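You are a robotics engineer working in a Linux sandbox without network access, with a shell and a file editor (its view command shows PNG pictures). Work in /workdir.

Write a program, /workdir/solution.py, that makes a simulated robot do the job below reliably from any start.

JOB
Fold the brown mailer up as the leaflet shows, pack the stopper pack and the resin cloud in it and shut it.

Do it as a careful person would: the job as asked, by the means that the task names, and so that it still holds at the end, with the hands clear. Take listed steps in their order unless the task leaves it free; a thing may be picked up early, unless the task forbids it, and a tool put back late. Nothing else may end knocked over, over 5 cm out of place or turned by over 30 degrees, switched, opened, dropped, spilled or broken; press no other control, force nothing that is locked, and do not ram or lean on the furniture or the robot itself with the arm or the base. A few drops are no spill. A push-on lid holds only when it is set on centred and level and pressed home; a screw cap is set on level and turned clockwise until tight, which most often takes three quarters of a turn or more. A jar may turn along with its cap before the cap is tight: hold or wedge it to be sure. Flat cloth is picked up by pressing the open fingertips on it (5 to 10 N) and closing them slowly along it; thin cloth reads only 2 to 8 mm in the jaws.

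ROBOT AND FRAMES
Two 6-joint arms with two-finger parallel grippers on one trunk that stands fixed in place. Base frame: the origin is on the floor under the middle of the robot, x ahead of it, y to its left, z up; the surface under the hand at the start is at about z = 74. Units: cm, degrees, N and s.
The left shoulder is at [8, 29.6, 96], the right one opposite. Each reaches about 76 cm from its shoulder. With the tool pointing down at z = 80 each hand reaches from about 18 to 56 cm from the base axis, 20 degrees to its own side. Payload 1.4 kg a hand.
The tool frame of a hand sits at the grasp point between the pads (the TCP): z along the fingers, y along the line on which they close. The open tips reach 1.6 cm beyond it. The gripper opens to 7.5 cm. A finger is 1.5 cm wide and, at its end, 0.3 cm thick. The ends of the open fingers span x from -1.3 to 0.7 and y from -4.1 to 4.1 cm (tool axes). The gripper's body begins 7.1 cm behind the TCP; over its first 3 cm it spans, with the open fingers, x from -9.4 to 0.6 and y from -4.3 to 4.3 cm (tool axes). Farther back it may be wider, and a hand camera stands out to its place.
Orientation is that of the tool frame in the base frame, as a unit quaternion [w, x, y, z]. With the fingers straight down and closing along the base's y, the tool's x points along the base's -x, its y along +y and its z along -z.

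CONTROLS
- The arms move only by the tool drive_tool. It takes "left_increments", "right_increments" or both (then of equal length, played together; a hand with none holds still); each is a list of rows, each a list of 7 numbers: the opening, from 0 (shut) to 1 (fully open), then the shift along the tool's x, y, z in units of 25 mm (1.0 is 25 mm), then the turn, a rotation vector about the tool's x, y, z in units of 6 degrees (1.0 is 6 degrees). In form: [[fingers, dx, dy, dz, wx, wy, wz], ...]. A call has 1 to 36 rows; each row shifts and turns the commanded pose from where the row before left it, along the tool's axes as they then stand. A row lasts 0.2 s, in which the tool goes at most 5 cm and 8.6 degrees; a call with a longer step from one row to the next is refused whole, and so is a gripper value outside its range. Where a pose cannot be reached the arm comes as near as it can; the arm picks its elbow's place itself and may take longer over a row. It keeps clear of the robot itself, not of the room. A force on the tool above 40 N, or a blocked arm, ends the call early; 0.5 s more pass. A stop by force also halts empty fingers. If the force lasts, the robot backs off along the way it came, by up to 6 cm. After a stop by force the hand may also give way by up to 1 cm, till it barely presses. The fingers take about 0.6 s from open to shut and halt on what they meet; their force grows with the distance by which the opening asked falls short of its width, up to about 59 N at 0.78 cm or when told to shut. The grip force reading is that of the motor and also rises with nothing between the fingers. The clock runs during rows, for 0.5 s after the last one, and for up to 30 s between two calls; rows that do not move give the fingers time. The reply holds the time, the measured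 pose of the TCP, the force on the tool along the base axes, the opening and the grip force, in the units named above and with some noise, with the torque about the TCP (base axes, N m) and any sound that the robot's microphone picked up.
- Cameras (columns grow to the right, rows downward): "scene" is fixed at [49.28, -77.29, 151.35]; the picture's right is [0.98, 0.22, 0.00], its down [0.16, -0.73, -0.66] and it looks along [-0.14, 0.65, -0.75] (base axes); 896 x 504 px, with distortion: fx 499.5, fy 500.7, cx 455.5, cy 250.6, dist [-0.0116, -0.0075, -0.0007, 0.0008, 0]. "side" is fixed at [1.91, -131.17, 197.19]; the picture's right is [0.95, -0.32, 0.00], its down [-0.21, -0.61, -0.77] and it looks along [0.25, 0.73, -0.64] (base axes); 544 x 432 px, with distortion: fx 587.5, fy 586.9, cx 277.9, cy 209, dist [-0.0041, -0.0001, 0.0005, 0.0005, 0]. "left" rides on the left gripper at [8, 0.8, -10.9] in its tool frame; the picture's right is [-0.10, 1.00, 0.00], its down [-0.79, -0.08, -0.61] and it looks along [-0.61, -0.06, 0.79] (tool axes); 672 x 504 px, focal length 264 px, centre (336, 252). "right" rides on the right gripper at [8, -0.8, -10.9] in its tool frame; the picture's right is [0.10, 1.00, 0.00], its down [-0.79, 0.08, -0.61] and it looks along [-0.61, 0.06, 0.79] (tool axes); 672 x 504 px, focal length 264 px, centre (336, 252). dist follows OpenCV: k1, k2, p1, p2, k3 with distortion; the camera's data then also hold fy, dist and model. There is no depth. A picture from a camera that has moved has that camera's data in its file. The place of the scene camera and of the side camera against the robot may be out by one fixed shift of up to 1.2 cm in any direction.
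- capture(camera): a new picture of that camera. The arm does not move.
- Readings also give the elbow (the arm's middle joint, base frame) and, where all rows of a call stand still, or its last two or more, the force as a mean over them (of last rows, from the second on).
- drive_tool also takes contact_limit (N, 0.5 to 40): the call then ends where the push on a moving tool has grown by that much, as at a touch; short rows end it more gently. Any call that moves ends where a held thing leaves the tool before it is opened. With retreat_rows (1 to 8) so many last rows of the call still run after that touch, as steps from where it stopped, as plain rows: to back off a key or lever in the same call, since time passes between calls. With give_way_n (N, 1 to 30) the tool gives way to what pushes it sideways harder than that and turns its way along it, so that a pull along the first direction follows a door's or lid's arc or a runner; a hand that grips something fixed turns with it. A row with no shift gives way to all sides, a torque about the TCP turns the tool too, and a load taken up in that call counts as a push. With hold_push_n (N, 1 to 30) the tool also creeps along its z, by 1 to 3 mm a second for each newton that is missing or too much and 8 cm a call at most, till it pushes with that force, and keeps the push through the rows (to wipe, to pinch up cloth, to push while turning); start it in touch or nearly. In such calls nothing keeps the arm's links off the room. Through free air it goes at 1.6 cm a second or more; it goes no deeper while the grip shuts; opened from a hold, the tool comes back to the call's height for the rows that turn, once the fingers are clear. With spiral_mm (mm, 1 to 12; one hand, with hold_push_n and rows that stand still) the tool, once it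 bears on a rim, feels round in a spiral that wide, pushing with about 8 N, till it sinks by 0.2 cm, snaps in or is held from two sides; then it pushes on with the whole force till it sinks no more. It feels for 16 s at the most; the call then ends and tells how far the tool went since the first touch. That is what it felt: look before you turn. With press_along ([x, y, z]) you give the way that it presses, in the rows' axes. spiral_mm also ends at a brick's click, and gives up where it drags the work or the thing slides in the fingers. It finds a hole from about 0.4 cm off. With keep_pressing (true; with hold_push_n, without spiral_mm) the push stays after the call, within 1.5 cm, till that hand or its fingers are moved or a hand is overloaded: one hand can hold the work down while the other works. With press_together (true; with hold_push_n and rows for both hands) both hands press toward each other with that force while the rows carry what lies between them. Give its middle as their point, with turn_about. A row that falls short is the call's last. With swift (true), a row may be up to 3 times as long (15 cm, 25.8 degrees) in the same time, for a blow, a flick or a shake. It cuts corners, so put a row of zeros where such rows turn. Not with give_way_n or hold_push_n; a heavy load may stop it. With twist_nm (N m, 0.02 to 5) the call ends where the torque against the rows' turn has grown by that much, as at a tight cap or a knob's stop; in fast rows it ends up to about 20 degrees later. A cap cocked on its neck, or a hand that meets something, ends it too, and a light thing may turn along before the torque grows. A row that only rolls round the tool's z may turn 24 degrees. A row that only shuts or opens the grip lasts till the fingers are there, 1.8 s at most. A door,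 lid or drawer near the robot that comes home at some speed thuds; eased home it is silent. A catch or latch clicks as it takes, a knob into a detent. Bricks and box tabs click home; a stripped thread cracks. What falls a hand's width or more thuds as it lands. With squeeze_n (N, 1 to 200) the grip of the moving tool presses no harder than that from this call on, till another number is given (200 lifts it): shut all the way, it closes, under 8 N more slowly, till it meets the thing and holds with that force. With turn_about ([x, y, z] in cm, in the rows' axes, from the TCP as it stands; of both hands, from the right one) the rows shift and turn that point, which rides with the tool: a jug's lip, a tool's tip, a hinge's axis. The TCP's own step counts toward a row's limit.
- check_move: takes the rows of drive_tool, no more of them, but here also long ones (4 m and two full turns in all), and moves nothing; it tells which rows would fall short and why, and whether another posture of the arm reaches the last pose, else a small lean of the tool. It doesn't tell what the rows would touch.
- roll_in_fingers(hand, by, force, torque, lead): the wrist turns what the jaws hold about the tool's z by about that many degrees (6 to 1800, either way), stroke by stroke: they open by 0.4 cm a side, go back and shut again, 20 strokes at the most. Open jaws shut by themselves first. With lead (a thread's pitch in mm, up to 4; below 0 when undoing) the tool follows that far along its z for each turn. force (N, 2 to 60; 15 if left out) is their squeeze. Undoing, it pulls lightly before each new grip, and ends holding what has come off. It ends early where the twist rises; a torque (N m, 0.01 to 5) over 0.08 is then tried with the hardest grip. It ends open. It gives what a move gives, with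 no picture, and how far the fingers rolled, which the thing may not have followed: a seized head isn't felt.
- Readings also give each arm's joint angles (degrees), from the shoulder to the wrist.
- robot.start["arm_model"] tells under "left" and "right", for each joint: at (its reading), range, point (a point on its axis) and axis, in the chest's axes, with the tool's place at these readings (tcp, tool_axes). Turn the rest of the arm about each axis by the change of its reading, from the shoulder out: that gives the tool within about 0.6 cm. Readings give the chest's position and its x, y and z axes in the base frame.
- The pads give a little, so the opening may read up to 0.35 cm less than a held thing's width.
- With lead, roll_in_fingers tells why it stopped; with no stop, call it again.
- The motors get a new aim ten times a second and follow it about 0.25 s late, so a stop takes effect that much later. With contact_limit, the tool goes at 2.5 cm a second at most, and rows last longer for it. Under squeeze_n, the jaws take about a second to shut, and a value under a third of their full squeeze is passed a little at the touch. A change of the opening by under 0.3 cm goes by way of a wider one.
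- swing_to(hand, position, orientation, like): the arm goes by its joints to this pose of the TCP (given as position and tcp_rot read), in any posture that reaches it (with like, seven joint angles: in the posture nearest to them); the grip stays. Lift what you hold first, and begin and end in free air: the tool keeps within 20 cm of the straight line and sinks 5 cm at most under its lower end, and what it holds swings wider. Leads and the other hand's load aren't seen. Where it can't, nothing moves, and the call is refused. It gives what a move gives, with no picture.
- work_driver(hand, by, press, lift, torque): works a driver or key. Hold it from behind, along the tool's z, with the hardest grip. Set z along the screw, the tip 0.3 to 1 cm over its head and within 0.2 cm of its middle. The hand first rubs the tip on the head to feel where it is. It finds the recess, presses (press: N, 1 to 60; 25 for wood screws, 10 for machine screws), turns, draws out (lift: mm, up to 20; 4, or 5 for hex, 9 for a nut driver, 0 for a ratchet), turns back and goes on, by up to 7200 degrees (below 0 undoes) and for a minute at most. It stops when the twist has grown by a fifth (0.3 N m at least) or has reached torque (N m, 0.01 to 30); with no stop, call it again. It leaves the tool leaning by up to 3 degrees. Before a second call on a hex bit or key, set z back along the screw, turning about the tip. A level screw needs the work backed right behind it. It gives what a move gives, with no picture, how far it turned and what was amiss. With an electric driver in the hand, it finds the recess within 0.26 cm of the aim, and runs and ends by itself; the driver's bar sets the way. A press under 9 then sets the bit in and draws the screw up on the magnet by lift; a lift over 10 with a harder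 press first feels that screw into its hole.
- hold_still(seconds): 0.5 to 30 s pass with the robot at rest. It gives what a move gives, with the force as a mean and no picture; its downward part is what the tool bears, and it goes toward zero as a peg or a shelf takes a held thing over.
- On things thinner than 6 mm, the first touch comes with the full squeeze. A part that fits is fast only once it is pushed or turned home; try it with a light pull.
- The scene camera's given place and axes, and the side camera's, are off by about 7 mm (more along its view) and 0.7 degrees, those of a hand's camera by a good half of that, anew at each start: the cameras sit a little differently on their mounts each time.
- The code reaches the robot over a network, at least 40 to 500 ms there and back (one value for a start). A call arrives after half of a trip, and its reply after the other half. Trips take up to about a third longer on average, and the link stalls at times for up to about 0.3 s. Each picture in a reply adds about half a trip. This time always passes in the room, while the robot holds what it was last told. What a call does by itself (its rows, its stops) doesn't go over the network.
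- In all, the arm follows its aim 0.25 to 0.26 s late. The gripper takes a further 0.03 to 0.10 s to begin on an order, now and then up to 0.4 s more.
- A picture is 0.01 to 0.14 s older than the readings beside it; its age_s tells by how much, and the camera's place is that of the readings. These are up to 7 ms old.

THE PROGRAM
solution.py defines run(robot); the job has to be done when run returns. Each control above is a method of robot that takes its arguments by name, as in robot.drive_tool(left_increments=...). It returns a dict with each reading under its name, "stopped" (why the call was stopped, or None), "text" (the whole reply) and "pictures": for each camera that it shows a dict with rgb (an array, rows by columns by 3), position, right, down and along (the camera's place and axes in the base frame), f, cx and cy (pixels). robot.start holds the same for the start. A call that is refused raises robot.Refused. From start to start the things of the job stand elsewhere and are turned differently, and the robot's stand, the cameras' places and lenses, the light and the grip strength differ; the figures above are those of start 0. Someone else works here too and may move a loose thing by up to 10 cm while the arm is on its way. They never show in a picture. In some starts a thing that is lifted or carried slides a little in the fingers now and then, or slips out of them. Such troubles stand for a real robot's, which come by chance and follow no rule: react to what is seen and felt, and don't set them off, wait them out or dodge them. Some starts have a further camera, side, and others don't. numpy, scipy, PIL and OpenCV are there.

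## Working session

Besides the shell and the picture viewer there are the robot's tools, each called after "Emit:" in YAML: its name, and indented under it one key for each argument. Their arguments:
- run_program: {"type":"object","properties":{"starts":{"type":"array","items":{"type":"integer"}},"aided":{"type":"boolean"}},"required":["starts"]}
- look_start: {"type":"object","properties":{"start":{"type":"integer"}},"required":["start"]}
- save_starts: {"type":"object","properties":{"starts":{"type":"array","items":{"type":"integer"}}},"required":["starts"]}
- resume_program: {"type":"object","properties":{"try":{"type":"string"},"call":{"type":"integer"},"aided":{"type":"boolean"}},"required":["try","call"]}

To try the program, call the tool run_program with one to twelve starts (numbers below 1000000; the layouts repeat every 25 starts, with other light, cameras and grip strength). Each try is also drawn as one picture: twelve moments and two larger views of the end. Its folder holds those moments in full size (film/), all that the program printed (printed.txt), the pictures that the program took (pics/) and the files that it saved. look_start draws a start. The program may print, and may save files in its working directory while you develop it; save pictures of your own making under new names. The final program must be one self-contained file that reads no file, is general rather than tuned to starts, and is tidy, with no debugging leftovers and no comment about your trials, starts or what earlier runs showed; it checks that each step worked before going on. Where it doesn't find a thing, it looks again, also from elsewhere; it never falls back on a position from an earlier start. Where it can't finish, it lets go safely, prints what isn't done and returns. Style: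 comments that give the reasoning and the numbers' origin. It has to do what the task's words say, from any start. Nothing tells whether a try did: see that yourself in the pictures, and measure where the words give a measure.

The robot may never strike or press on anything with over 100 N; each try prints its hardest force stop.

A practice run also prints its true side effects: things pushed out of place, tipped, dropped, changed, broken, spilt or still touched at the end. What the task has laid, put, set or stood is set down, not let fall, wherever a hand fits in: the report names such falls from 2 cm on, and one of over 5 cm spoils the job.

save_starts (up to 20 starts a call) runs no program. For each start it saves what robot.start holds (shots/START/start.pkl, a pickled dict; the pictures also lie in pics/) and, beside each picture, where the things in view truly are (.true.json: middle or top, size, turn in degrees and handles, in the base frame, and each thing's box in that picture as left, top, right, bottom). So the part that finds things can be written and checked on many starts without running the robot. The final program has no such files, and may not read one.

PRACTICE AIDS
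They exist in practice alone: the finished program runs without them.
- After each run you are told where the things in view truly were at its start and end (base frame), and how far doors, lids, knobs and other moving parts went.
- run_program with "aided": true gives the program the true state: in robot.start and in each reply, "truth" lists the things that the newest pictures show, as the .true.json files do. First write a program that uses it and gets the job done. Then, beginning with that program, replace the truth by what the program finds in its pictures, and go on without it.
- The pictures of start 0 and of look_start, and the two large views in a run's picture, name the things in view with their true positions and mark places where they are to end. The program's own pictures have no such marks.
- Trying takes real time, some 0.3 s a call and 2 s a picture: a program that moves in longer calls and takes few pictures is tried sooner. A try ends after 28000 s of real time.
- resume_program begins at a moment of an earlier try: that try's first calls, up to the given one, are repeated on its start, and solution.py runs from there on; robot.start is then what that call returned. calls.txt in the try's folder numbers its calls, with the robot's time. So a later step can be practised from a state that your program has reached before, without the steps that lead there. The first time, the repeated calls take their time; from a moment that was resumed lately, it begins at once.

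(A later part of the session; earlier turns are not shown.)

```bash
cd /workdir && cat src/i_bench.py src/j_items.py
```

```text
DOWN = facing(-UP, (-1, 0, 0))
PARK = {h: pose((24, -28 * SIDE[h], 97), ry(-10) @ DOWN) for h in HANDS}
SPOTS = block(range(36, 56, 2), range(-8, 28, 2), range(-105, -34, 5))  # where the mailer may be worked on
AMPLE = 18  # degrees of room in the joints beyond which more is no better


class Bench:
    """Knows where things are on the table and where the arms have room to work."""

    def __init__(self, rig):
        self.rig, self.est = rig, rig.est
        self.table = None
        self.items = {}

    def park(self, *hands):
        self.rig.move({h: (PARK[h], FULL_GAP) for h in hands or HANDS}, 4, 8, squeeze_n=200)

    def look_around(self, height=107):
        """Pictures from all cameras, the hands looking ahead, outward and down in turn."""
        pictures = []
        for x, y, z, turn, tilt in ((31, 19, height, -8, 28), (26, 24, 98, 45, 15), (24, 28, 97, 0, 10)):
            self.rig.move({h: (pose((x, -y * s, z), rz(-turn * s) @ ry(-tilt) @ DOWN), FULL_GAP)
                           for h, s in SIDE.items()}, 4, 8)
            pictures += [self.rig.picture(camera) for camera in ("scene", *HANDS)]
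        return pictures

    def survey(self):
        """Find the blank, learn the arms' and cameras' errors from it, then find the items and map the table."""
        rig = self.rig
        self.park()
        pictures = [Picture("scene", rig.robot.start["pictures"]["scene"], rig.robot.start)]
        for height in (107, 101, 96):
            pictures += self.look_around(height)
            rig.tints = {c: table_tint([p for p in pictures if p.camera == c]) for c in ("scene", *HANDS)}
            views = [rig.view(p) for p in pictures]
            everywhere = block(range(22, 66, 4), range(-30, 52, 4), range(-180, 180, 15))
            self.est.assume_box(search_mailer(views, {}, everywhere), 2, 4)
            if any([self.est.see(rig.view(p)) for p in pictures[-3:-2] + pictures[-8:-6]]):
                break
        else:
            raise Failed("the mailer was not found")
        for hand in HANDS:
            pictures += self.calibrate(hand)
        views = [rig.view(p) for p in pictures]
        for name in ITEMS:
            self.find_item(name, views)
        self.table = Table(views, np.vstack([apply(self.est.box(), surface_points({})), self.item_points()]))
        trace_survey(self, pictures)  # DEBUG

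    def calibrate(self, hand):
        """Look at the blank from close by with the wrist turned every way."""
        s, pictures = SIDE[hand], []
        for offset, tilt, sway, roll in (((0, 6, 14), 25, 0, 0), ((-6, 10, 8), 10, 15, 70), ((6, 4, 8), 35, -20, -60),
                                         ((0, 12, 8), 15, -10, -30), ((0, 0, 7), 40, 10, 30)):
            p = self.est.box()[:3, 3] + vec(*offset) * (1, -s, 1)
            way = rz(atan2d(*(p - ARM_BASE[hand])[1::-1]))
            for nearer in range(0, 21, 2):
                T = tip_at(p - 0.7 * nearer * way[:, 0], way @ ry(-tilt - nearer) @ rx(s * sway) @ rz(s * roll) @ DOWN)
                if self.room({hand: T, OTHER[hand]: PARK[OTHER[hand]]}) > 10:
                    self.rig.move({hand: T}, 4, 8)
                    pictures.append(self.rig.picture(hand))
                    if not self.est.see(self.rig.view(pictures[-1])):
                        self.relocate(hand)
                    break
        self.park(hand)
        return pictures

    def find_item(self, name, views=None):
        """Take the item's place from the views that agree best; look round again while none shows it."""
        for height in (107, 101, 96, None):
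            found = [f for f in (spot_item(view, name) for view in views or []) if f]
            if found:
                middle = np.median([T[:3, 3] for T, _ in found], 0)
                self.items[name] = min(found, key=lambda f: np.linalg.norm(f[0][:3, 3] - middle) + 5 * f[1])[0]
                return
            if height:
                self.park()
                views = [self.rig.view(p) for p in self.look_around(height)]
        raise Failed(f"the {name} was not found")

    def item_points(self, but=None):
        outline = block((-3.5, -1.2, 1.2, 3.5), (-1.8, 0, 1.8), (1,))
        return np.vstack([vec(0, 0, 0)] + [apply(T, outline) for name, T in self.items.items() if name != but])

    def relocate(self, camera, tries=None):
        """Find the mailer anew, up to 12 cm from where it was."""
        rig, B = self.rig, self.est.box()
        pictures = {c: rig.picture(c) for c in ("scene", *HANDS)}
        near = block(range(-12, 13, 3), range(-12, 13, 3), range(-45, 46, 15)) + (B[0, 3], B[1, 3], yaw_of(B))
        self.est.assume_box(search_mailer([rig.view(p) for p in pictures.values()], self.est.angles(), near), 1.5, 6)
        tell("relocate")  # DEBUG
        if not any([self.est.see(rig.view(pictures[c]), tries=tries) for c in ("scene", camera)]):
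            raise Failed("the mailer does not look as expected")

    def inspect(self, camera, moved=0.4, **creases):
        """Measure the mailer's place, and the given creases starting from each of their likely angles."""
        self.est.loosen("box", (moved, moved, 0, 0, 0, 4 * moved))
        for name, angle in self.est.angles().items():
            self.est.loosen(name, 0.3 + 0.02 * abs(angle))
        for name, angles in creases.items():
            self.est.assume(name, angles[0], max(np.ptp(angles) / 2, 4))
        tries = [dict(zip(creases, angles)) for angles in zip(*creases.values())]
        if not self.rig.look(camera, tries=tries):
            self.relocate(camera, tries)
        trace_state(self, creases)  # DEBUG
        return self.est.angles()

    def room(self, poses, enough=-np.inf):
        """The least margin of some poses: degrees in the joints, or four times the cm to anything."""
        least = min(joints_for(h, T)[1] for h, T in poses.items())
        if least > enough:
            least = min(least, 4 * self_clearance(poses))
        if least > enough and self.table:
            pts, radii = spheres([c for h, T in poses.items() for c in arm_capsules(h, T)[3:] + hand_capsules(T)])
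            least = min(least, 4 * (self.table.clearance(pts) - radii).min() + 4)
        return least

    def best_spot(self, work):
        """Where to put the mailer for some work, its margin there, and how much that gains on staying."""
        B, table = self.est.box(), self.table
        spots = np.vstack([(B[0, 3], B[1, 3], yaw_of(B)), SPOTS])
        cost = 0.2 * np.linalg.norm(spots[:, :2] - spots[0, :2], axis=1) + 0.05 * np.abs(wrap(spots[:, 2] - spots[0, 2]))
        # The floor's middle, and whatever is pressed on, has to be well on the table.
        pressed = [s.p for stops in work for s in stops.values() if s.press] + [(0, 0, 0)]
        limit = np.min([np.full(len(spots), AMPLE), 3 * table.depth(spots) - 9,
                        4 * table.depth(placed(spots, pressed)).min(1), 4 * self.elbow_room(spots)], 0)
        merits = np.full(len(spots), -np.inf)
        for i in [0, *np.argsort(cost - limit)]:
            enough, least = merits.max() + cost[i], limit[i]
            for stops in work:
                if least > enough:
                    least = min(least, self.room({h: s.pose(h, flat_pose(*spots[i])) for h, s in stops.items()}, enough))
            merits[i] = least - cost[i] if least > enough else merits[i]
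        best = merits.argmax()
        log("spot", spots[0].round(), "->", spots[best].round(), round(merits[best] + cost[best]), round(merits[0]))  # DEBUG
        return flat_pose(*spots[best]), merits[best] + cost[best], merits[best] - merits[0]

    def elbow_room(self, spots):
        """How far the mailer would be from other things at each spot."""
        own, table = surface_points(self.est.angles()), self.table
        free = np.ones(table.SHAPE, np.uint8)
        free[table.index(self.item_points())] = 0
        distance = np.minimum(table.distance, cv2.distanceTransform(free, cv2.DIST_L2, 5) + 1)
        return distance[table.index(placed(spots, own))].min(1)

    def fingertip(self, hand, p, press=0):
        """A pose, as upright as the reach allows, with the shut tips at p (base frame)."""
        way = atan2d(*(p - ARM_BASE[hand])[1::-1])
        for tilt in range(10, 57, 2):
            T = tip_at(p, facing(lean(way, tilt), lean(way + 180, 90)), CORNER)
            if joints_for(hand, T)[1] > 15:
                break
        return pushing(hand, T, -press * UP, CORNER)

    def bear_down(self, poses, force):
        """Go to poses meant to press with a force, and on until it is felt. Returns each hand's further drop."""
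        drop = dict.fromkeys(poses, 0.0)
        for _ in range(5):
            self.rig.move({h: pose(-drop[h] * UP) @ T for h, T in poses.items()}, 0.35)
            # The reading is good to some 4 N, and the arm gives about 1 cm under 20 N.
            lack = {h: force - self.rig.force(h)[2] for h in poses}
            off = [h for h in poses if not -8 < lack[h] < 0.3 * force]
            if not off:
                break
            for h in off:
                drop[h] += np.clip(lack[h] / 22, -0.4, 0.35)
        return drop

    def slide(self, work):
        """Shift and turn the flat blank with two fingertips until there is room for some work."""
        rig = self.rig
        for _ in range(8):
            goal, _, gain = self.best_spot(work)
            if gain < 5:
                return
            B = self.est.box()
            turn = wrap(yaw_of(goal) - yaw_of(B))
            share = 1 / max(np.ceil(abs(turn) / 50), 1)
            turn, shift = share * turn, share * (goal[:3, 3] - B[:3, 3])
            # The fingertips stand abreast as the robot sees them, but if possible on the two side walls.
            across = atan2d(*(B[:3, 3] + shift / 2)[1::-1]) - 90 - turn / 2
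            across += np.clip(wrap(yaw_of(B) - across), -25, 25)

            def at(hand, s, z=0.2, press=0, lead=0):
                arm = rz(s * turn + across) @ vec(9.3 * SIDE[hand], 0, 0)
                return self.fingertip(hand, B[:3, 3] + s * shift + arm + z * UP + lead, press)

            def behind(hand, s):
                return (apply(at(hand, s), CORNER) - apply(rig.where(hand), CORNER)) * (1, 1, 0)

            rig.move({h: (at(h, 0, 9), 0) for h in HANDS}, 4)
            self.inspect("right")
            if np.linalg.norm(self.est.box()[:3, 3] - B[:3, 3]) > 1:
                continue
            rig.move({h: at(h, 0, 1.2) for h in HANDS})
            drop = self.bear_down({h: at(h, 0, press=9) for h in HANDS}, 9)
            stood, lead = {h: behind(h, 0) for h in HANDS}, dict.fromkeys(HANDS, 0)
            rig.move({h: [at(h, s, 0.2 - drop[h], 9) for s in np.linspace(0, 1, 7)] for h in HANDS}, 1.2)
            # The soft arms trail by some 2 cm, so they are led on by what is missing.
            for _ in range(3):
                lead = {h: np.clip(lead[h] + 0.9 * (behind(h, 1) - stood[h]), -3, 3) for h in HANDS}
                rig.move({h: at(h, 1, 0.2 - drop[h], 9, lead[h]) for h in HANDS}, 0.8)
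            rig.move({h: [at(h, 1, 0.3), at(h, 1, 2), at(h, 1, 9)] for h in HANDS}, 1.5)
            self.est.assume_box(pose(B[:3, 3] + shift, rz(turn) @ B[:3, :3]), 1.2, 6)
            self.inspect("left")


PAD = vec(0, 0, 0.8)  # the middle of the pads' contact with a low item
PACKING_TILT = 35  # passes over the front wall with the gripper's body still clear of the lid


def item_grip(name, end, tilt):
    """The tool's pose in an item's frame: closing across it, leaning toward one of its ends."""
    return tip_at((0, 0, ITEMS[name][2] - 0.6), rz(end) @ ry(-tilt) @ DOWN, PAD)


def slot(side):
    """An item's pose in the box, rolled a little so that the outer finger clears the side wall."""
    return pose((3.3 * side, 0.2, BOARD + 0.4), ry(-11 * side) @ rz(90))


class Packer:
    """Handles the two items."""

    def __init__(self, bench):
        self.bench, self.rig, self.est = bench, bench.rig, bench.est
        self.free_slots = [-1, 1]

    def reach(self, hand, T):
        """The margin at a pose and on the way in to it."""
        return min(self.bench.room({hand: T @ pose(-back * UP)}) for back in (0, 9))

    def glance(self, hand, name):
        """Look at an item from close by; True if it is where it was taken to be."""
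        was = self.bench.items[name]
        found = spot_item(self.rig.view(self.rig.picture(hand)), name)
        trace_item(name, found)  # DEBUG
        if found is None:
            self.rig.move({hand: pose(5 * UP) @ self.rig.aim(hand)})
            self.bench.find_item(name)
            return False
        turn = wrap(2 * (yaw_of(found[0]) - yaw_of(was))) / 2
        self.bench.items[name] = flat_pose(*found[0][:2, 3], yaw_of(was) + turn)
        return np.linalg.norm(found[0][:3, 3] - was[:3, 3]) < 1.2 and abs(turn) < 10

    def draw_near(self, name):
        """Pull an item that no grip reaches toward the nearer shoulder with a fingertip."""
        bench, rig = self.bench, self.rig
        hand = min(HANDS, key=lambda h: np.linalg.norm(bench.items[name][:3, 3] - ARM_BASE[h]))

        def at(shift, z, press=0):
            return bench.fingertip(hand, bench.items[name][:3, 3] + shift + (ITEMS[name][2] + z) * UP, press)

        rig.move({hand: (at(0, 1) @ pose(-10 * UP), FULL_GAP)}, 4)
        if self.glance(hand, name):
            shift = 11 * unit((ARM_BASE[hand] - bench.items[name][:3, 3]) * (1, 1, 0))
            rig.move({hand: [(None, 0), at(0, 1.2)]})
            drop = bench.bear_down({hand: at(0, 0, 6)}, 6)[hand]
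            rig.move({hand: [at(s * shift, -drop, 6) for s in (0.3, 0.6, 1)] + [at(shift, 8)]}, 1.2)
            bench.items[name] = pose(shift) @ bench.items[name]

    def holds(self, hand, name):
        return abs(self.rig.opening(hand) - ITEMS[name][1] + 0.2) < 0.8

    def transfer(self, hand, name, grip, goal, height):
        """Take an item, carry it at a height and set it down at a pose. False if it did not get there."""
        bench, rig = self.bench, self.rig
        bench.park(OTHER[hand])
        rig.move({hand: (bench.items[name] @ grip @ pose(-9 * UP), FULL_GAP)}, 4, 8)
        if not self.glance(hand, name):
            return False
        taken, put = bench.items[name] @ grip, goal @ grip
        rig.move({hand: taken @ pose(-3 * UP)}, 2)
        rig.move({hand: taken}, 0.8)
        rig.move({hand: (None, 0)}, settle=4, squeeze_n=20)
        for path, step in (([pose(height * UP) @ taken], 2), ([pose(height * UP) @ put], 2.5),
                           ([pose(2 * UP) @ put], 1.2), ([put], 0.5)):
            if self.holds(hand, name):
                rig.move({hand: path}, step)
        arrived = self.holds(hand, name)
        rig.move({hand: (None, max(rig.opening(hand), ITEMS[name][1]) + 0.8)}, settle=2, squeeze_n=200)
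        rig.move({hand: pose(9 * UP) @ rig.aim(hand)}, 1.5)
        if arrived:
            bench.items[name] = goal
        return arrived

    def set_aside(self, name, zone):
        """Put an item clear of a zone (points), where it can later be taken for packing."""
        bench, table = self.bench, self.bench.table
        busy = np.vstack([zone, bench.item_points(name)])[:, :2]
        places = block(range(14, 68, 2), range(-46, 62, 2), (TABLE_Z,))
        apart = np.linalg.norm(places[:, None, :2] - busy, axis=2).min(1)
        merit = np.min([apart - 5, table.clearance(places) - 5, 2 * table.depth(places) - 9, 0 * apart + 5], 0)
        places = places[np.argsort(0.12 * np.linalg.norm(places - bench.items[name][:3, 3], axis=1) - merit)]
        for _ in range(7):
            margin, hand, end, tilt = self.best_grip(name, (PACKING_TILT, 20, 5, 50))
            if margin < 6:
                self.draw_near(name)
                continue
            grip = item_grip(name, end, tilt)
            goals = (flat_pose(*p[:2], atan2d(*(p - ARM_BASE[hand])[1::-1]) - end) for p in places)
            goal = next((T for T in goals if self.reach(hand, T @ grip) > 8
                         and self.reach(hand, T @ item_grip(name, end, PACKING_TILT)) > 8), None)
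            if goal is not None and self.transfer(hand, name, grip, goal, 3.5):
                self.rig.move({hand: (goal @ grip @ pose(-10 * UP), FULL_GAP)})
                self.glance(hand, name)
                if np.linalg.norm(bench.items[name][:3, 3] - goal[:3, 3]) < 3:
                    return bench.park(hand)
        raise Failed(f"the {name} could not be moved")

    def best_grip(self, name, tilts):
        """Margin, hand, end and tilt of the grip with most room; earlier tilts win when there is enough."""
        item = self.bench.items[name]
        options = [(min(self.reach(hand, item @ item_grip(name, end, tilt)), AMPLE), hand, end, tilt)
                   for hand in sorted(HANDS, key=lambda h: np.linalg.norm(item[:3, 3] - ARM_BASE[h]))
                   for tilt in tilts for end in (0, 180)]
        log("grip", name, max(options, key=lambda option: option[0]))  # DEBUG
        return max(options, key=lambda option: option[0])

    def clear_away(self):
        """Move the items off the blank and out of where it and the hands will sweep."""
        bench = self.bench
        items, bench.items = bench.items, {}
        stations = [self.est.box()] + [bench.best_spot(work)[0] for work in
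                                       (prise_work(), scoop_work(), back_work(), side_work("right"), side_work("left"))]
        bench.items = items
        blank = surface_points({})[::2]
        zone = np.vstack([apply(between(A, B, s), blank) for A, B in zip(stations, stations[1:3]) for s in (0, 0.3, 0.6, 1)]
                         + [apply(B, block(range(-28, 29, 4), (-6, 0, 6), (0,))) for B in stations[3:]])
        for name in ITEMS:
            in_the_way = np.linalg.norm((zone - items[name][:3, 3])[:, :2], axis=1).min() < 6
            if in_the_way or self.best_grip(name, (PACKING_TILT,))[0] < 8:
                self.set_aside(name, zone)

    def in_box(self, hand, name):
        """Look into the box: most of the item has to show on its floor."""
        rig = self.rig
        rig.move({hand: (Stop(vec(2, -2.5, 17), forward(PACKING_TILT)).pose(hand, self.est.box()), FULL_GAP)})
        self.bench.inspect(hand, 0.8)
        view = rig.view(rig.picture(hand))
        floor = block(np.arange(-7.5, 7.6, 0.25), np.arange(-4.5, 4.9, 0.25), (2,))
        area = sample(view.coloured(name).astype(np.float32), view.pic.project(apply(self.est.box(), floor))).sum() / 16
        log("in box", name, area)  # DEBUG
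        return area > 8

    def pack(self, name):
        bench = self.bench
        for _ in range(7):
            margin, hand, end, tilt = self.best_grip(name, (PACKING_TILT,))
            if margin < 4:
                self.set_aside(name, apply(self.est.box(), block(range(-18, 19, 3), range(-12, 31, 3), (0,))))
                continue
            bench.park(OTHER[hand])
            if not self.in_box(hand, name):
                side = max(self.free_slots, key=lambda s: s * SIDE[hand])
                goal = self.est.box() @ slot(side) @ pose(R=rz(-end))
                self.transfer(hand, name, item_grip(name, end, tilt), goal, 9)
                if not self.in_box(hand, name):
                    continue
                self.free_slots.remove(side)
            del bench.items[name]
            return bench.park(hand)
        raise Failed(f"the {name} could not be put in")
```

```bash
cd /workdir && cat src/k_fold.py src/l_run.py; python3 - <<'E'
import re
s=open('/workdir/lg').read()
s=s.replace("""d=sorted(glob.glob(f'/workdir/runs/{int(a[0]):03d}*' if a[0].isdigit() else '/workdir/runs/*'))[-1];""","""n,_,st=a[0].partition('/')
d=sorted(glob.glob(f'/workdir/runs/{int(n):03d}_start'+(st or '*') if n.isdigit() else '/workdir/runs/*_start'+(st or '*')))[-1];""")
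open('/workdir/lg','w').write(s)
E
./lg 60/0
```

```text
class Folder:
    """The folds. A crease keeps about six tenths of what it is bent, more if held, so each is overbent."""

    def __init__(self, bench):
        self.bench, self.rig, self.est = bench, bench.rig, bench.est
        self.holder = None  # the hand that has the front wall in its jaws
        self.held_down = False  # whether the right hand pins the flat side to the table

    def go(self, hand, stops, step=1.5, turn=7, **options):
        self.rig.move({hand: [(s.pose(hand, self.est.box()), s.gap) for s in stops]}, step, turn, **options)
        trace_stop(self, hand, stops[-1])  # DEBUG

    def clamp(self, hand):
        self.rig.move({hand: (None, 0)}, squeeze_n=200)
        if not 0.08 < self.rig.opening(hand) < 0.8:
            raise Failed("the jaws missed the card")

    def furthest(self, hand, stop_at, angles):
        """The largest of the angles whose waypoint the arm reaches."""
        def reached(angle):
            T = self.est.read_pose(hand, stop_at(angle).pose(hand, self.est.box()))
            return joints_for(hand, T)[1] > 2 and self_clearance({hand: T}) > 0.3

        return max(filter(reached, angles), default=angles[0])

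    def fold(self, hand, lookout, likely, least, act, tries=4):
        """Work on a crease, the first of those whose likely angles are given, until it is seen to stay folded."""
        crease = next(iter(likely))
        for attempt in range(tries):
            log("== fold", crease, attempt)  # DEBUG
            try:
                act()
            except Failed as why:
                log("   failed:", why)  # DEBUG
                self.rig.back_off(hand)
            self.go(hand, [lookout], 3, squeeze_n=200)
            if self.bench.inspect(hand, 0.8, **likely)[crease] >= least - attempt:
                return
        raise Failed(f"the crease '{crease}' does not stay folded")

    def hold_down(self):
        if not self.held_down:
            self.go("right", [HOLD_DOWN.pressing(0).shifted(0, 0, z) for z in (9, 1.2)], 4)
            self.held_down = True
            self.bench.bear_down({"right": HOLD_DOWN.pose("right", self.est.box())}, HOLD_DOWN.press)

    def let_up(self):
        if self.held_down:
            self.rig.move({"right": [pose(z * UP) @ self.rig.where("right") for z in (0.5, 6)]}, 1.5)
        self.held_down = False
        self.bench.park("right")

    def take_front(self, hand, tilt=40):
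        """Grip the standing front wall, by which the box is held and moved."""
        if self.holder == hand:
            return
        self.leave_front()
        for tries_left in (2, 1, 0):
            self.go(hand, [front_grip(self.est.angles()["front"], tilt).backed(5).shifted(2, 0, 0).opened(4)], 4)
            grip = front_grip(self.bench.inspect(hand)["front"], tilt)
            self.go(hand, [grip.backed(4).opened(3.5), grip.opened(3.5)], 1)
            try:
                self.clamp(hand)
                break
            except Failed:
                self.rig.back_off(hand)
                if not tries_left:
                    raise
        self.go(hand, [front_grip(a, tilt) for a in np.linspace(self.est.angles()["front"], 90, 4)], 1)
        self.est.assume("front", 90, 2)
        self.holder = hand

    def leave_front(self):
        if self.holder:
            hand, self.holder = self.holder, None
            self.rig.move({hand: [(None, 3), self.rig.aim(hand) @ pose(-6 * UP)]}, 1.5)
            self.bench.park(hand)

    def carry(self, work):
        """Move the box by its front wall to where there is room for some work."""
        goal, _, gain = self.bench.best_spot(work)
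        if gain > 3:
            self.bench.park(OTHER[self.holder])
            B = self.est.box()
            grip = inv(B) @ self.rig.aim(self.holder)
            self.rig.move({self.holder: [between(B, goal, s) @ grip for s in np.linspace(0, 1, 5)]}, 2, 5)
            self.est.assume_box(goal, 0.5, 3)

    def make_room(self, work):
        """Slide the flat blank if it has to."""
        if self.bench.best_spot(work)[2] >= 5:
            self.let_up()
            self.bench.slide(work)
            self.bench.park("right")

    def prise(self, wall):
        """Lift the front or back wall far enough off the table for a finger to get under it."""
        rig = self.rig

        def act():
            self.make_room(prise_work() if wall == "front" else scoop_work())
            path = Prise(wall, max(self.est.angles()[wall], 0))
            for height in (6, 1.2 + path.height):
                self.go("left", [path.down.shifted(0, 0, height)], 3.5, squeeze_n=200)
                self.bench.inspect("left", 0.3)
            self.go("left", [path.down.shifted(0, 0, 0.8)], 0.6)
            drop = self.bench.bear_down({"left": path.standing(0).pose("left", self.est.box())}, 14)["left"]
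            # 16 N get the tip to slide up to the edge; 8 N then hold it there without buckling the card.
            self.go("left", [path.standing(0.5).opened(5).shifted(0, 0, -drop)], settle=5, squeeze_n=16)
            if wall == "back":
                self.hold_down()
            by = self.furthest("left", lambda a: path.at(a, 0.6, 21), range(30, 56, 2))
            self.go("left", [s.shifted(0, 0, -drop) for s in path.rocking(by)], 2, 8, squeeze_n=8)
            if rig.opening("left") > 5.2:
                rig.wait(6)
            rest = 0.56 * (by - 10)
            free = path.at(rest, 0.2)
            self.go("left", [path.at(rest, 0.6, 15).opened(5), *[free.pressing(15)] * 3,
                             free.shifted(0, 0, 0.35), free.shifted(3, 0, 1.8)], 0.6, 4)

        self.fold("left", Prise(wall, 0).lookout(), {wall: (22, 30, 12, 2)}, 16 if wall == "front" else 20, act, 6)

    def raise_front(self):
        def act():
            self.holder = None
            if self.est.angles()["front"] < 11:
                self.prise("front")
            if self.est.angles()["front"] > 50:
                self.take_front("left", 20)
            else:
                self.make_room(scoop_work())
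                self.hold_down()
                self.go("left", [Stop(vec(9, -11, 7), rx(25) @ inward(0, 20), 3)], 4)
                angle = self.bench.inspect("left")["front"]
                under = front_scoop(angle, 3).shifted(0, -0.5, 0)
                self.go("left", [under.backed(3), under], 1)
                self.go("left", [front_scoop(angle, 1.4), front_scoop(45, 0.4)], 0.5)
                self.clamp("left")
            self.let_up()
            if not self.holder:
                self.go("left", [front_grip(a, 20) for a in np.linspace(45, 90, 5)], 1)
            self.holder = "left"
            self.est.assume("front", 90, 3)
            self.carry(front_work())
            most = self.furthest("left", lambda a: front_grip(a, 20), range(125, 146))
            over = [front_grip(a, 20) for a in np.linspace(90, most, 7)]
            self.go("left", over, 1, 5)
            self.rig.wait(HOLD)
            self.go("left", over[::-1], 1)
            self.carry(back_work())
            self.hold_down()
            self.holder = None
            grip = front_grip(86, 20)
            self.go("left", [grip, grip.opened(3), grip.opened(3).backed(6)])

        self.fold("left", WALL_LOOKOUT, {"front": (86, 65, 40, 20)}, 84, act)

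    def raise_back(self):
        def act():
            self.hold_down()
            angle = self.est.angles()["back"]
            self.go("left", [back_grip(angle, 4.5, 5), back_grip(angle, 4.5, 4)], 2.5)
            angle = self.bench.inspect("left", 0.3)["back"]
            self.go("left", [back_grip(angle, 4.5, 3.5), back_grip(angle, 4.5)], 0.7)
            self.clamp("left")
            most = self.furthest("left", back_grip, range(125, 148))
            self.go("left", [back_grip(a) for a in np.linspace(angle, most, 13)], 1, 5)
            self.rig.wait(HOLD)
            self.go("left", [back_grip(a) for a in np.linspace(most, 86, 7)], 1)
            self.go("left", [back_grip(86, 3), back_grip(86, 3, 5)])

        self.fold("left", STAND_OFF, {"back": (86, 65, 40, 20)}, 85, act)

    def stand_by(self, hand, work):
        """The other hand holds the box where this one has room, and this one looks at it."""
        self.take_front(OTHER[hand])
        if self.held_down:
            self.let_up()
        self.carry(work)
        self.go(hand, [STAND_OFF], 4)
        self.bench.inspect(hand)

    def fold_ear(self, hand, wall):
        crease = wall + "_ear" + LETTER[hand]
        most = 155 if wall == "front" else 150

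        def act():
            start = ear_push(wall, self.est.angles()[crease] - 28)
            self.go(hand, [start.shifted(4.5, 0, 2), start], 3)
            self.go(hand, [ear_push(wall, a) for a in np.linspace(self.est.angles()[crease] - 28, most, 13)], 0.7)
            self.rig.wait(4)
            self.go(hand, [ear_push(wall, a) for a in np.linspace(most, 65, 5)] + [ear_push(wall, 65).backed(5)], 1.2)

        self.fold(hand, STAND_OFF, {crease: (85, 60, 30, 0)}, 62, act)

    def roll_side(self, hand):
        """Raise a side wall, roll it over the ears and press its tab home."""
        rig = self.rig
        names = [part + LETTER[hand] for part in ("outer", "top", "inner")]

        def scoop():
            # The holder tips the box by 7 degrees, so that the fingertips get under the far end.
            grip = rig.aim(self.holder)
            pivot = self.est.box() @ pose((-8.84 * SIDE[hand], 0, 0))
            self.go(hand, [SIDE_SCOOP[0].shifted(-2, -1, 5), SIDE_SCOOP[0]], 3)
            rig.move({self.holder: pivot @ pose(R=ry(-7 * SIDE[hand])) @ inv(pivot) @ grip}, 1, 3)
            try:
                self.go(hand, SIDE_SCOOP[1:] + [side_stroke(12, 45, 0)], 0.7)
            finally:
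                rig.move({self.holder: grip}, 0.5, 3)

        def act():
            outer, top, inner = (self.est.angles()[name] for name in names)
            total = outer + top + inner
            if total < 12:
                scoop()
            else:
                gap = np.interp(total, (55, 90), (0, FULL_GAP))
                touch = side_stroke(90, 45, gap)._replace(p=on("innerR", 20.3, -1, -1, outerR=outer, topR=top, innerR=inner))
                self.go(hand, [touch.shifted(5, 0, 5), touch.shifted(5, 0, 0), touch], 2)
            self.go(hand, [stop for angle, stop in SIDE_ROLL.items() if angle > min(1.2 * total, 230)], 0.8)
            self.go(hand, [side_pinch(2.4, 0, 1.3)], 0.5)
            self.go(hand, [side_pinch(2.0, -3, 1.3), side_pinch(2.0, -3)], 0.5, settle=4, squeeze_n=22)
            for z in (1.4, 0.9, 0.4):
                if "click" not in rig.reply["text"]:
                    self.go(hand, [side_pinch(z, -5)], 0.3)
            self.go(hand, [side_pinch(1.6), side_pinch(2.2, 0, 3), side_pinch(6, 0, 5), side_pinch(12, 0, FULL_GAP)],
                    squeeze_n=200)

        self.fold(hand, STAND_OFF, dict(zip(names, ((90, 50, 45, 0), (80, 40, 0, 0), (100, 50, 0, 0)))), 84, act)

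    def fold_wing(self, hand):
        crease = "wing" + LETTER[hand]

        def act():
            angle = self.est.angles()[crease]
            if angle < 55:
                self.go(hand, [wing_grip(angle).backed(6).opened(5), wing_grip(angle).opened(5)], 2)
                self.clamp(hand)
                self.go(hand, [wing_grip(a) for a in np.linspace(angle, 80, 9)], 1, 6)
                self.go(hand, WING_PUSH, 0.5, 5)
                self.go(hand, [wing_grip(a, 2.6) for a in np.linspace(178, 80, 6)] + [wing_grip(80, 2.6).backed(5)], 1.2)
            else:
                # Pinched flat against the lid, a wing comes back to just square.
                self.go(hand, [wing_pinch(14, 2.7, 6).shifted(0, -0.0, 0)], 3)
                self.go(hand, [wing_pinch(7, 2.5, 5.5), wing_pinch(5, 2.8, 5)], 0.8)
                self.go(hand, [wing_pinch(4.2, 3.8, 3.3), wing_pinch(4.4, 5.0, 0.6)], 0.5, settle=1)
                self.go(hand, [wing_pinch(5, 3, 5), wing_pinch(8, 2.3, 6), wing_pinch(14, 2.3, 6)], 1.2)

        self.fold(hand, STAND_OFF, {crease: (88, 65, 35, 0)}, 85, act)

    def fold_tuck(self, hand):
        def act():
            angle = self.est.angles()["tuck"]
            astride = tuck_grip(angle - 10).opened(7)
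            self.go(hand, [astride.shifted(6, 0, 5), astride.shifted(0, 0, 4.5), astride], 2)
            self.go(hand, [tuck_grip(angle)], 1)
            self.clamp(hand)
            self.go(hand, [tuck_grip(a, 0, 9) for a in np.linspace(angle, 80, 9)], 1, 5)
            self.go(hand, [tuck_grip(a, gap, 10) for a, gap in
                           ((85, 0.8), (92, 1.5), (100, 2.5), (110, 3.2), (118, 3.2), (125, 3.2))], 0.5, 5)
            self.rig.wait(3)
            self.go(hand, [tuck_grip(a, 3.2) for a in (110, 90, 70, 55)] + [tuck_grip(55, 3.2).backed(5)], 1.2)

        self.fold(hand, LID_LOOKOUT, {"tuck": (55, 75, 30, 0), "lid": (1, 1, 1, 1)}, 38, act)

    def shut(self, hand):
        """Only the tuck flap's spring against the front wall holds the lid, so it is bent no further than needed."""
        def act():
            lid, tuck = max(self.est.angles()["lid"], 0), self.est.angles()["tuck"]
            if lid < 60 or tuck < 80:
                over = lid_fork(lid, min(tuck, 60) - 5, 3, 0, 4.5).shifted(0, 0, 3 + lid / 12)
                self.go(hand, [over.shifted(4, 0, 2), over], 2)
                self.go(hand, [lid_fork(lid, t, 3, 3, wider) for t, wider in ((60, 4), (75, 3), (90, 1.5))], 0.7, 5)
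                # At 120 degrees the flap's end passes 1.4 cm inside the front wall.
                self.go(hand, [lid_fork(max(a, lid), t, wrist) for a, t, wrist in (
                    (10, 100, 3), (20, 108, 3), (30, 114, 3), (40, 120, 12), (50, 120, 22), (60, 120, 30), (70, 120, 30))], 0.7, 5)
                self.go(hand, [lid_press(75, 22)], 0.7, 5)
            else:
                self.go(hand, [lid_press(lid, press=0).shifted(0, 0, z) for z in (6, 1)], 2)
            self.go(hand, [lid_press(88), lid_press(92, press=7)], 0.7, 5)
            self.rig.wait(30)
            self.go(hand, [lid_press(90, press=0).shifted(0, 0, z) for z in (1, 11)], 1)

        self.fold(hand, LID_LOOKOUT, {"lid": (91, 70, 70, 45, 20), "tuck": (89, 104, 60, 65, 65)}, 87, act)


def steps(bench):
    """The job in the leaflet's order; each step is named before it is done."""
    folder, packer = Folder(bench), Packer(bench)
    G.folder, G.packer = folder, packer  # DEBUG

    def side(hand):
        folder.stand_by(hand, side_work(hand))
        folder.fold_ear(hand, "back")
        folder.fold_ear(hand, "front")

    def wings():
        for hand in HANDS:
            folder.stand_by(hand, wing_work(hand))
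            folder.fold_wing(hand)

    def lid():
        hand = max(HANDS, key=lambda h: bench.best_spot(lid_work(h))[1])
        folder.carry(lid_work(hand))
        folder.leave_front()
        bench.park(OTHER[hand])
        folder.go(hand, [LID_LOOKOUT], 4)
        bench.inspect(hand)
        folder.fold_tuck(hand)
        folder.shut(hand)

    def pack():
        folder.leave_front()
        for name in ITEMS:
            packer.pack(name)

    return [("survey", bench.survey),
            ("clear", packer.clear_away),
            ("pf", lambda: folder.prise("front")),
            ("pb", lambda: folder.prise("back")),
            ("front", folder.raise_front),
            ("back", folder.raise_back),
            ("earsR", lambda: side("right")),
            ("sideR", lambda: folder.roll_side("right")),
            ("earsL", lambda: side("left")),
            ("sideL", lambda: folder.roll_side("left")),
            ("pack", pack),
            ("wings", wings),
            ("lid", lid),
            ("end", bench.park)]
#### 060_start0
SURVEY edge 0 27 [7, 5] [0.02 0.08] [-0.01 -0.01] [-0.01 0.08]
35 43.9 9.6 -96 err -0.1 -0.8 0 m 206/207
35 item stopper pack [34.8 -30.7] 0 err [-0.78 0.23] 0
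35 item resin cloud [39.1 46.5] 0 err [-1.09 0.02] 1
@survey 35 t=53
spot [44 10 -96] -> [40 10 -55] 18 -25
spot [44 10 -96] -> [48 10 -55] 18 5
spot [44 10 -96] -> [46 6 -65] 18 -68
spot [44 10 -96] -> [44 10 -95] 18 18
spot [44 10 -96] -> [44 6 -95] 18 5
grip stopper pack ((5.26155604219295), 'right', 180, 35)
grip stopper pack (18, 'right', 180, 20)
38 item stopper pack [34.7 -31 ] 0.02 err [-0.88 -0.13] 0
49 item stopper pack [39.9 -46.7] 0.22 err [0.48 -1.36] 1
grip resin cloud ((-6.4), 'left', 180, 35)
grip resin cloud ((13.6), 'left', 180, 5)
53 item resin cloud [39.3 46.8] 0.08 err [-0.93 0.34] 1
64 item resin cloud [44 46.1] 0.05 err [-0.95 0.5 ] 1
@clear 65 t=107 == fold front 0
spot [44 10 -96] -> [40 10 -55] 18 -25
spot [44 10 -96] -> [40 10 -55] 18 -25
68 43.8 9.5 -96 err 0.1 -0.9 0 m 262/282
77 fit left 49 262 [2.1 -3.1 0 0.2 0.2 9.7]
TRUE relocate [44.0, 11.2, 74.2] -79.0 0
80 43.1 11.3 -79 err -0.3 -0.9 -0 m 272/285
spot [43 11 -79] -> [40 12 -55] 18 -8
82 42.9 11.3 -79 err -0.3 -1.0 -0 m 272/302
91 41.2 12.1 -66 err -0.5 -0.9 -0 m 260/277
spot [41 12 -66] -> [40 12 -55] 18 7
93 41.3 12.1 -67 err -0.4 -0.8 -1 m 271/291
102 40.8 12.3 -63 err -0.6 -1.0 -0 m 257/273
spot [41 12 -63] -> [40 12 -55] 18 10
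104 41.0 12.2 -64 err -0.5 -0.9 -1 m 272/289
113 40.8 12.4 -62 err -0.7 -1.0 0 m 255/271
spot [41 12 -62] -> [40 12 -55] 18 11
115 40.8 12.4 -62 err -0.7 -1.0 0 m 266/283
124 40.6 12.3 -61 err -0.7 -1.0 0 m 259/268
spot [41 12 -61] -> [40 12 -55] 18 13
126 40.7 12.2 -61 err -0.6 -0.9 -0 m 264/279
135 40.5 12.3 -60 err -0.7 -1.1 -0 m 260/270
spot [41 12 -60] -> [40 12 -55] 18 13
138 40.5 12.1 -60 err -0.6 -1.1 -0 m 137/139
140 40.6 12.0 -60 err -0.4 -1.2 -0 m 90/92
144 >> stopped in row 8 (left hand): the force on the tool passed its limit at 43 N (the readings are from after the stop); the commanded pose is now the measured one
failed: a move ended early: stopped in row 8 (left hand): the force on the tool passed its limit at 43 N (the readings are from after the stop); the commanded pose is now the measured one
!! unreachable 145 left -23.1 [-16 73 -58 111 -36 54]
145 >> left hand out of reach, approached as far as the arm can: row 4 (row 4: joint 4 at its end (1 is at the shoulder); short by 1.6 cm and 1.0 degrees)
147 42.7 12.3 -59 err -0.7 -1.2 1 front:-1~2(1) m 205/216
== fold front 1
spot [43 12 -59] -> [40 12 -55] 18 8
spot [43 12 -59] -> [40 12 -55] 18 8
150 42.8 12.4 -59 err -0.7 -1.1 1 m 245/249
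160 40.7 12.2 -56 err -0.7 -1.2 1 m 252/259
spot [41 12 -56] -> [40 12 -55] 18 15
163 40.8 12.2 -57 err -0.7 -1.2 0 m 144/153
165 40.8 12.2 -56 err -0.7 -1.1 1 m 99/108
172 40.9 12.6 -58 err -0.7 -1.2 -0 front:-2~2(0) m 218/228
== fold front 2
spot [41 13 -58] -> [40 12 -55] 18 14
174 40.8 12.7 -58 err -0.8 -1.2 0 m 145/152
176 40.9 12.8 -58 err -0.8 -1.2 0 m 97/107
180 >> stopped in row 8 (left hand): the force on the tool passed its limit at 44 N (the readings are from after the stop); the commanded pose is now the measured one
failed: a move ended early: stopped in row 8 (left hand): the force on the tool passed its limit at 44 N (the readings are from after the stop); the commanded pose is now the measured one
!! unreachable 181 left -23.4 [-15 73 -58 111 -35 54]
181 >> left hand out of reach, approached as far as the arm can: row 3 (row 3: joint 4 at its end (1 is at the shoulder); short by 0.5 cm and 0.0 degrees)
183 42.9 12.9 -57 err -0.8 -1.1 0 front:-1~2(1) m 208/215
== fold front 3
spot [43 13 -57] -> [40 12 -55] 18 9
spot [43 13 -57] -> [40 12 -55] 18 9
186 43.0 12.9 -57 err -0.8 -1.0 0 m 223/228
195 40.5 12.2 -56 err -0.8 -1.2 -0 m 252/257
spot [41 12 -56] -> [40 12 -55] 18 16
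198 40.4 12.2 -56 err -0.8 -1.2 -0 m 140/147
200 40.5 12.2 -56 err -0.8 -1.2 0 m 96/105
207 40.5 12.2 -57 err -0.8 -1.1 0 front:2~2(4) m 215/227
== fold front 4
spot [41 12 -57] -> [40 12 -55] 18 16
209 40.5 12.3 -57 err -0.9 -1.2 0 m 139/148
211 40.5 12.3 -57 err -0.8 -1.1 0 m 98/107
215 >> stopped in row 8 (left hand): the force on the tool passed its limit at 40 N (the readings are from after the stop); the commanded pose is now the measured one
failed: a move ended early: stopped in row 8 (left hand): the force on the tool passed its limit at 40 N (the readings are from after the stop); the commanded pose is now the measured one
!! unreachable 216 left -21.1 [-15 70 -49 109 -36 55]
216 >> left hand out of reach, approached as far as the arm can: row 4 (row 4: joint 4 at its end (1 is at the shoulder); short by 1.7 cm and 0.0 degrees)
218 41.8 12.3 -56 err -0.8 -1.2 1 front:4~2(4) m 217/228
== fold front 5
spot [42 12 -56] -> [40 12 -55] 18 13
220 41.8 12.3 -56 err -0.8 -1.1 1 m 140/149
222 41.8 12.3 -56 err -0.9 -1.1 1 m 90/100
226 >> stopped in row 8 (left hand): the force on the tool passed its limit at 40 N (the readings are from after the stop); the commanded pose is now the measured one
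failed: a move ended early: stopped in row 8 (left hand): the force on the tool passed its limit at 40 N (the readings are from after the stop); the commanded pose is now the measured one
!! unreachable 227 left -22.4 [-16 70 -53 110 -34 55]
227 >> left hand out of reach, approached as far as the arm can: row 4 (row 4: joint 4 at its end (1 is at the shoulder); short by 1.6 cm and 0.0 degrees)
229 42.3 12.1 -55 err -0.8 -1.1 0 front:20~1(17) m 223/229
@pf 229 t=350 == fold back 0
spot [42 12 -55] -> [48 12 -55] 18 -3
spot [42 12 -55] -> [48 12 -55] 18 -3
232 42.3 12.2 -55 err -0.8 -1.1 -0 m 220/227
242 47.4 12.6 -52 err -1.0 -0.9 -0 m 237/256
spot [47 13 -52] -> [48 12 -55] 18 17
245 47.4 12.9 -52 err -1.2 -0.7 -0 m 174/190
247 47.5 12.9 -52 err -1.2 -0.6 -0 m 178/191
256 47.1 12.3 -50 err -1.0 -0.6 0 back:-2~1(0) m 249/256
== fold back 1
spot [47 12 -50] -> [48 12 -55] 18 14
258 47.1 12.3 -50 err -1.1 -0.7 -0 m 181/187
260 47.1 12.2 -50 err -1.0 -0.8 -0 m 181/191
267 46.6 11.7 -48 err -1.0 -0.7 0 back:-2~1(0) m 252/257
== fold back 2
spot [47 12 -48] -> [48 12 -55] 18 13
269 46.5 11.7 -48 err -1.0 -0.8 0 m 183/187
271 46.6 11.7 -48 err -1.1 -0.7 0 m 180/191
278 46.2 11.2 -46 err -1.0 -0.7 0 back:-2~1(-0) m 252/255
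== fold back 3
spot [46 11 -46] -> [48 12 -55] 18 11
spot [46 11 -46] -> [48 12 -55] 18 11
282 46.1 10.9 -45 err -0.8 -0.9 1 m 245/253
291 47.3 11.7 -49 err -0.9 -0.8 0 m 232/254
spot [47 12 -49] -> [48 12 -55] 18 12
293 47.3 11.5 -49 err -0.7 -0.9 0 m 230/232
302 47.7 11.9 -51 err -0.9 -0.9 -0 m 232/254
spot [48 12 -51] -> [48 12 -55] 18 14
305 47.8 12.2 -51 err -1.1 -0.7 -0 m 184/190
307 47.9 12.2 -51 err -1.1 -0.6 -0 m 182/192
313 >> stopped in row 6 (left hand): the held thing left the tool; the commanded pose is now the measured one
317 47.5 11.7 -50 err -0.9 -0.7 0 back:0~1(2) m 254/257
== fold back 4
spot [47 12 -50] -> [48 12 -55] 18 13
319 47.4 11.8 -50 err -1.0 -0.8 0 m 182/186
321 47.4 11.7 -50 err -0.9 -0.8 -0 m 172/184
329 47.4 11.6 -50 err -0.7 -0.8 0 back:25~1(26) m 187/201
@pb 329 t=526 == fold front 0
spot [47 12 -50] -> [48 12 -55] 18 14
331 47.3 11.5 -49 err -0.8 -1.0 1 m 223/238
spot [47 11 -49] -> [46 12 -45] 18 10
spot [46 12 -45] -> [48 12 -55] 18 3
351 47.8 11.7 -55 err -0.7 -0.7 0 front:85~1(85?) m 302/311
@front 351 t=599 == fold back 0
353 47.8 11.8 -55 err -0.8 -0.7 0 m 213/230
362 47.6 11.9 -54 err -1.0 -0.8 0 back:84~1(85?) m 228/234
== fold back 1
364 47.5 11.9 -54 err -1.0 -0.9 0 m 145/153
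372 47.6 11.9 -53 err -1.0 -0.8 1 back:85~1(86?) m 226/233
@back 372 t=703
374 47.7 11.8 -53 err -0.8 -0.8 1 m 185/210
spot [48 12 -53] -> [48 12 -95] 18 -78
383 47.7 11.3 -94 err -0.2 -0.9 1 tilt 1 m 189/230
== fold backER 0
389 47.1 11.6 -95 err 0.3 -1.1 0 backER:82~3(23?) m 202/220
== fold frontER 0
395 48.4 11.2 -95 err 0.5 -1.1 0 frontER:86~3(81) m 247/275
@earsR 395 t=764 == fold outerR 0
409 fit right 173 300 [-1.3 0.8 0.1 -0 -0.4 0.6]
409 47.8 10.0 -96 err 1.5 -1.2 -1 back:81~1(64) frontER:88~3(65) backER:82~2(22) outerR:11~1(5?) topR:58~27(9) innerR:117~26(-1) m 173/300
== fold outerR 1
410 >> stopped in row 17 (right hand): the force on the tool passed its limit at 40 N (the readings are from after the stop); the commanded pose is now the measured one
failed: a move ended early: stopped in row 17 (right hand): the force on the tool passed its limit at 40 N (the readings are from after the stop); the commanded pose is now the measured one
413 fit right 142 243 [-0.8 0.4 -0 -0 -0.2 0.3]
413 47.4 9.3 -96 err 2.3 -1.5 -1 back:75~1(64) frontER:89~4(65) outerR:16~1(6) topR:65~24(8) innerR:72~22(-1) m 142/243
== fold outerR 2
415 >> stopped in row 15 (right hand): the held thing left the tool; the commanded pose is now the measured one
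424 48.1 9.7 -95 err 2.1 -1.2 -0 frontER:89~4(69) outerR:70~2(9) topR:78~27(77) innerR:100~50(2) m 158/212
== fold outerR 3
425 >> stopped in row 16 (right hand): the force on the tool passed its limit at 40 N (the readings are from after the stop); the commanded pose is now the measured one
failed: a move ended early: stopped in row 16 (right hand): the force on the tool passed its limit at 40 N (the readings are from after the stop); the commanded pose is now the measured one
428 48.1 10.9 -95 err 0.9 -1.3 0 frontER:87~4(69) outerR:53~1(5) topR:81~37(74) innerR:100~50(1) m 191/231
FAILED sideR the crease 'outerR' does not stay folded
TRUE [49.5, 11.7, 74.2] -95.0 0 back=65 backEL=-4 backER?18 front=89 frontER=69 outerR=5 topR=74
```

```bash
cd /workdir; cat exp/old_fold.py | head -120
```

```text
SIDE = {"left": -1, "right": 1}
OTHER = {"left": "right", "right": "left"}
LETTER = {"left": "L", "right": "R"}
CORNER = vec(0.5, 0, 1.6)  # the corner of the tips that is lowest when the tool leans over its camera


def turned(name, angles):
    return panel_poses(angles)[name]


def inward(turn, tilt, roll=0):
    """The right tool tilted toward the box, its tail turned and its camera rolled toward the front."""
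    return facing(lean(180 - turn, tilt), lean(-turn, 90)) @ rz(roll)


class Folder:
    """The folds. Each is laid out for the right hand in the box frame and mirrored for the left."""

    def __init__(self, rig):
        self.rig, self.est = rig, rig.est

    def put(self, hand, T, force=None, point=TIP):
        """Base-frame pose for a right-handed pose in the box frame, pushing with a force if given."""
        s = SIDE[hand]
        B = self.est.box() @ np.diag((s, 1, 1, 1))
        T = B @ T @ np.diag((1, s, 1, 1))
        return T if force is None else pushing(hand, T, B[:3, :3] @ force, vec(*point) * (1, s, 1))

    def room(self, hand, T):
        T = self.est.read_pose(hand, T)
        return min(joints_for(hand, T)[1], 4 * self_clearance({hand: T}))

    def fingertip(self, hand, p, press=0):
        """A pose, as upright as the reach allows, with the shut tips at p (base frame)."""
        way = atan2d(*(p - ARM_BASE[hand])[1::-1])
        for tilt in range(10, 51, 2):
            T = tip_at(p, facing(lean(way, tilt), lean(way + 180, 90)), CORNER)
            if self.room(hand, T) > 15:
                break
        return pushing(hand, T, -press * UP, CORNER)

    def slide(self, goal):
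        rig = self.rig
        for _ in range(6):
            B = self.est.box()
            turn = rotvec(goal[:3, :3] @ B[:3, :3].T)[2]
            shift = goal[:3, 3] - B[:3, 3]
            if abs(turn) < 4 and np.linalg.norm(shift) < 1.8:
                return
            turn = np.clip(turn, -50, 50)

            def at(h, s, z=0.2, press=0):
                arm = rz((s - 0.5) * turn + 15) @ vec(0, -9.3 * SIDE[h], 0)
                return self.fingertip(h, B[:3, 3] + s * shift + arm + z * UP, press)

            rig.move({h: [(at(h, 0, 6), 0), at(h, 0, 1.2)] for h in HANDS}, 4)
            rig.move({h: [at(h, 0), at(h, 0, press=9)] for h in HANDS}, 0.4)
            rig.move({h: [at(h, s, press=9) for s in np.linspace(0, 1, 7)] for h in HANDS}, 1.2)
            rig.move({h: [at(h, 1, 2), (at(h, 1, 10), FULL_GAP)] for h in HANDS}, 2)
            self.est.assume_box(pose(goal[:3, 3], rz(turn) @ B[:3, :3]), 1.2, 6)
            for h in HANDS:
                rig.look(h)
            tell()

    def prise(self, hand, wall, u, width, squeeze=16, press=14, hold=None):
        """Lift the front or back wall off the table."""
        rig, way, a0 = self.rig, PANELS[wall][2][1], max(self.est.angles()[wall], 0)
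        R = facing(-UP, (1, 0, 0))
        gap = min(FULL_GAP, width * cosd(a0) + 1.4)
        inner = 5.15 + width * cosd(a0) + 0.5 - gap

        def at(a, gap, z=0.25, press=0, both=False, out=0):
            point = TIP + (0, way * gap / 2, 0)
            G.pt[hand] = point * (1, SIDE[hand], 1)  # DEBUG
            T = tip_at((u + out, way * inner, z - 0.3 * sind(max(a, 0))), rx(way * a) @ R, point)
            return self.put(hand, T, (0, 0, -press), TIP if both else point)

        level = -3.5
        by = max(a for a in range(20, 56, 2) if self.room(hand, at(a, gap - 0.6, press=20)) > 3)
        rig.move({hand: (at(level, gap, 6), gap)}, 4, squeeze_n=200)
        rig.look(hand)
        rig.move({hand: at(level, gap, 1.2 + width * sind(a0))})
        rig.look(hand)
        rig.move({hand: [at(level, gap), at(level, gap, press=press, both=True)]}, 0.3)
        rig.move({hand: [(at(level, gap - 0.5, press=press, both=True), 5.0)]}, settle=5, squeeze_n=squeeze)
        rig.picture(hand); tell((by, rig.reply[hand + "_grip_force"]))
        if hold:
            hold()
        rig.move({hand: [at(a, gap - 0.6, press=21) for a in np.linspace(0, by, 8)]}, 2, 8, squeeze_n=8)
        rig.picture(hand); tell(rig.reply[hand + "_grip_force"])
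        rig.reply = rig.robot.hold_still(seconds=5)
        rig.picture(hand); tell(rig.reply[hand + "_grip_force"])
        a = 0.56 * (by - 10)
        rig.move({hand: [at(a, gap - 0.6, press=15), (at(a, gap - 0.2, press=15), gap - 0.2), None, None,
                         at(a, gap - 0.2, 0.6), at(a, gap - 0.2, 2, out=3)]}, 0.6, 4)
        self.est.assume(wall, a, 6); self.est.assume_box(self.est.box(), .4, 2)
        self.est.assume(wall + "_ear" + LETTER[hand], 5 * (way > 0), 5); self.est.assume("lid", -2, 2)
        rig.move({hand: self.put(hand, tip_at((u + 3, 6 * way, 8), facing(lean(170, 15), (1, 0, 0))))}, squeeze_n=200)
        rig.look(hand, tries=[{wall: b} for b in np.arange(2, a + 8, 7)]); tell()
        G.pt = {}  # DEBUG

    def press_floor(self, hand, u, v, R, force=22):
        T = tip_at((u, v, 0.2), R, CORNER)
        G.pt[hand] = CORNER  # DEBUG
        self.rig.move({hand: [(self.put(hand, pose(8 * UP) @ T), 0), self.put(hand, pose(1.2 * UP) @ T)]}, 4)
        self.rig.move({hand: [self.put(hand, T), self.put(hand, T, -force * UP, CORNER)]}, 0.4)

    def back_wall(self, hand):
        rig, holder, ear = self.rig, OTHER[hand], "back_ear" + LETTER[hand]

        def at(a, out=0):
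            bent = np.interp(a, (30, 60, 90, 138), (27, 8, 0, -11))
            T = tip_at((10.9 + out, 8.8 + 0.4 * out, 0.15), facing((-cosd(33), -sind(33), 0), (0, -1, 0)))
            return self.put(hand, turned("back_earR", {"back": a, "back_earR": bent}) @ T)

        a0 = self.est.angles()["back"]
        rig.move({hand: [(at(a0, 5), 4.5), at(a0, 4)]})
        rig.look(hand); tell()
```

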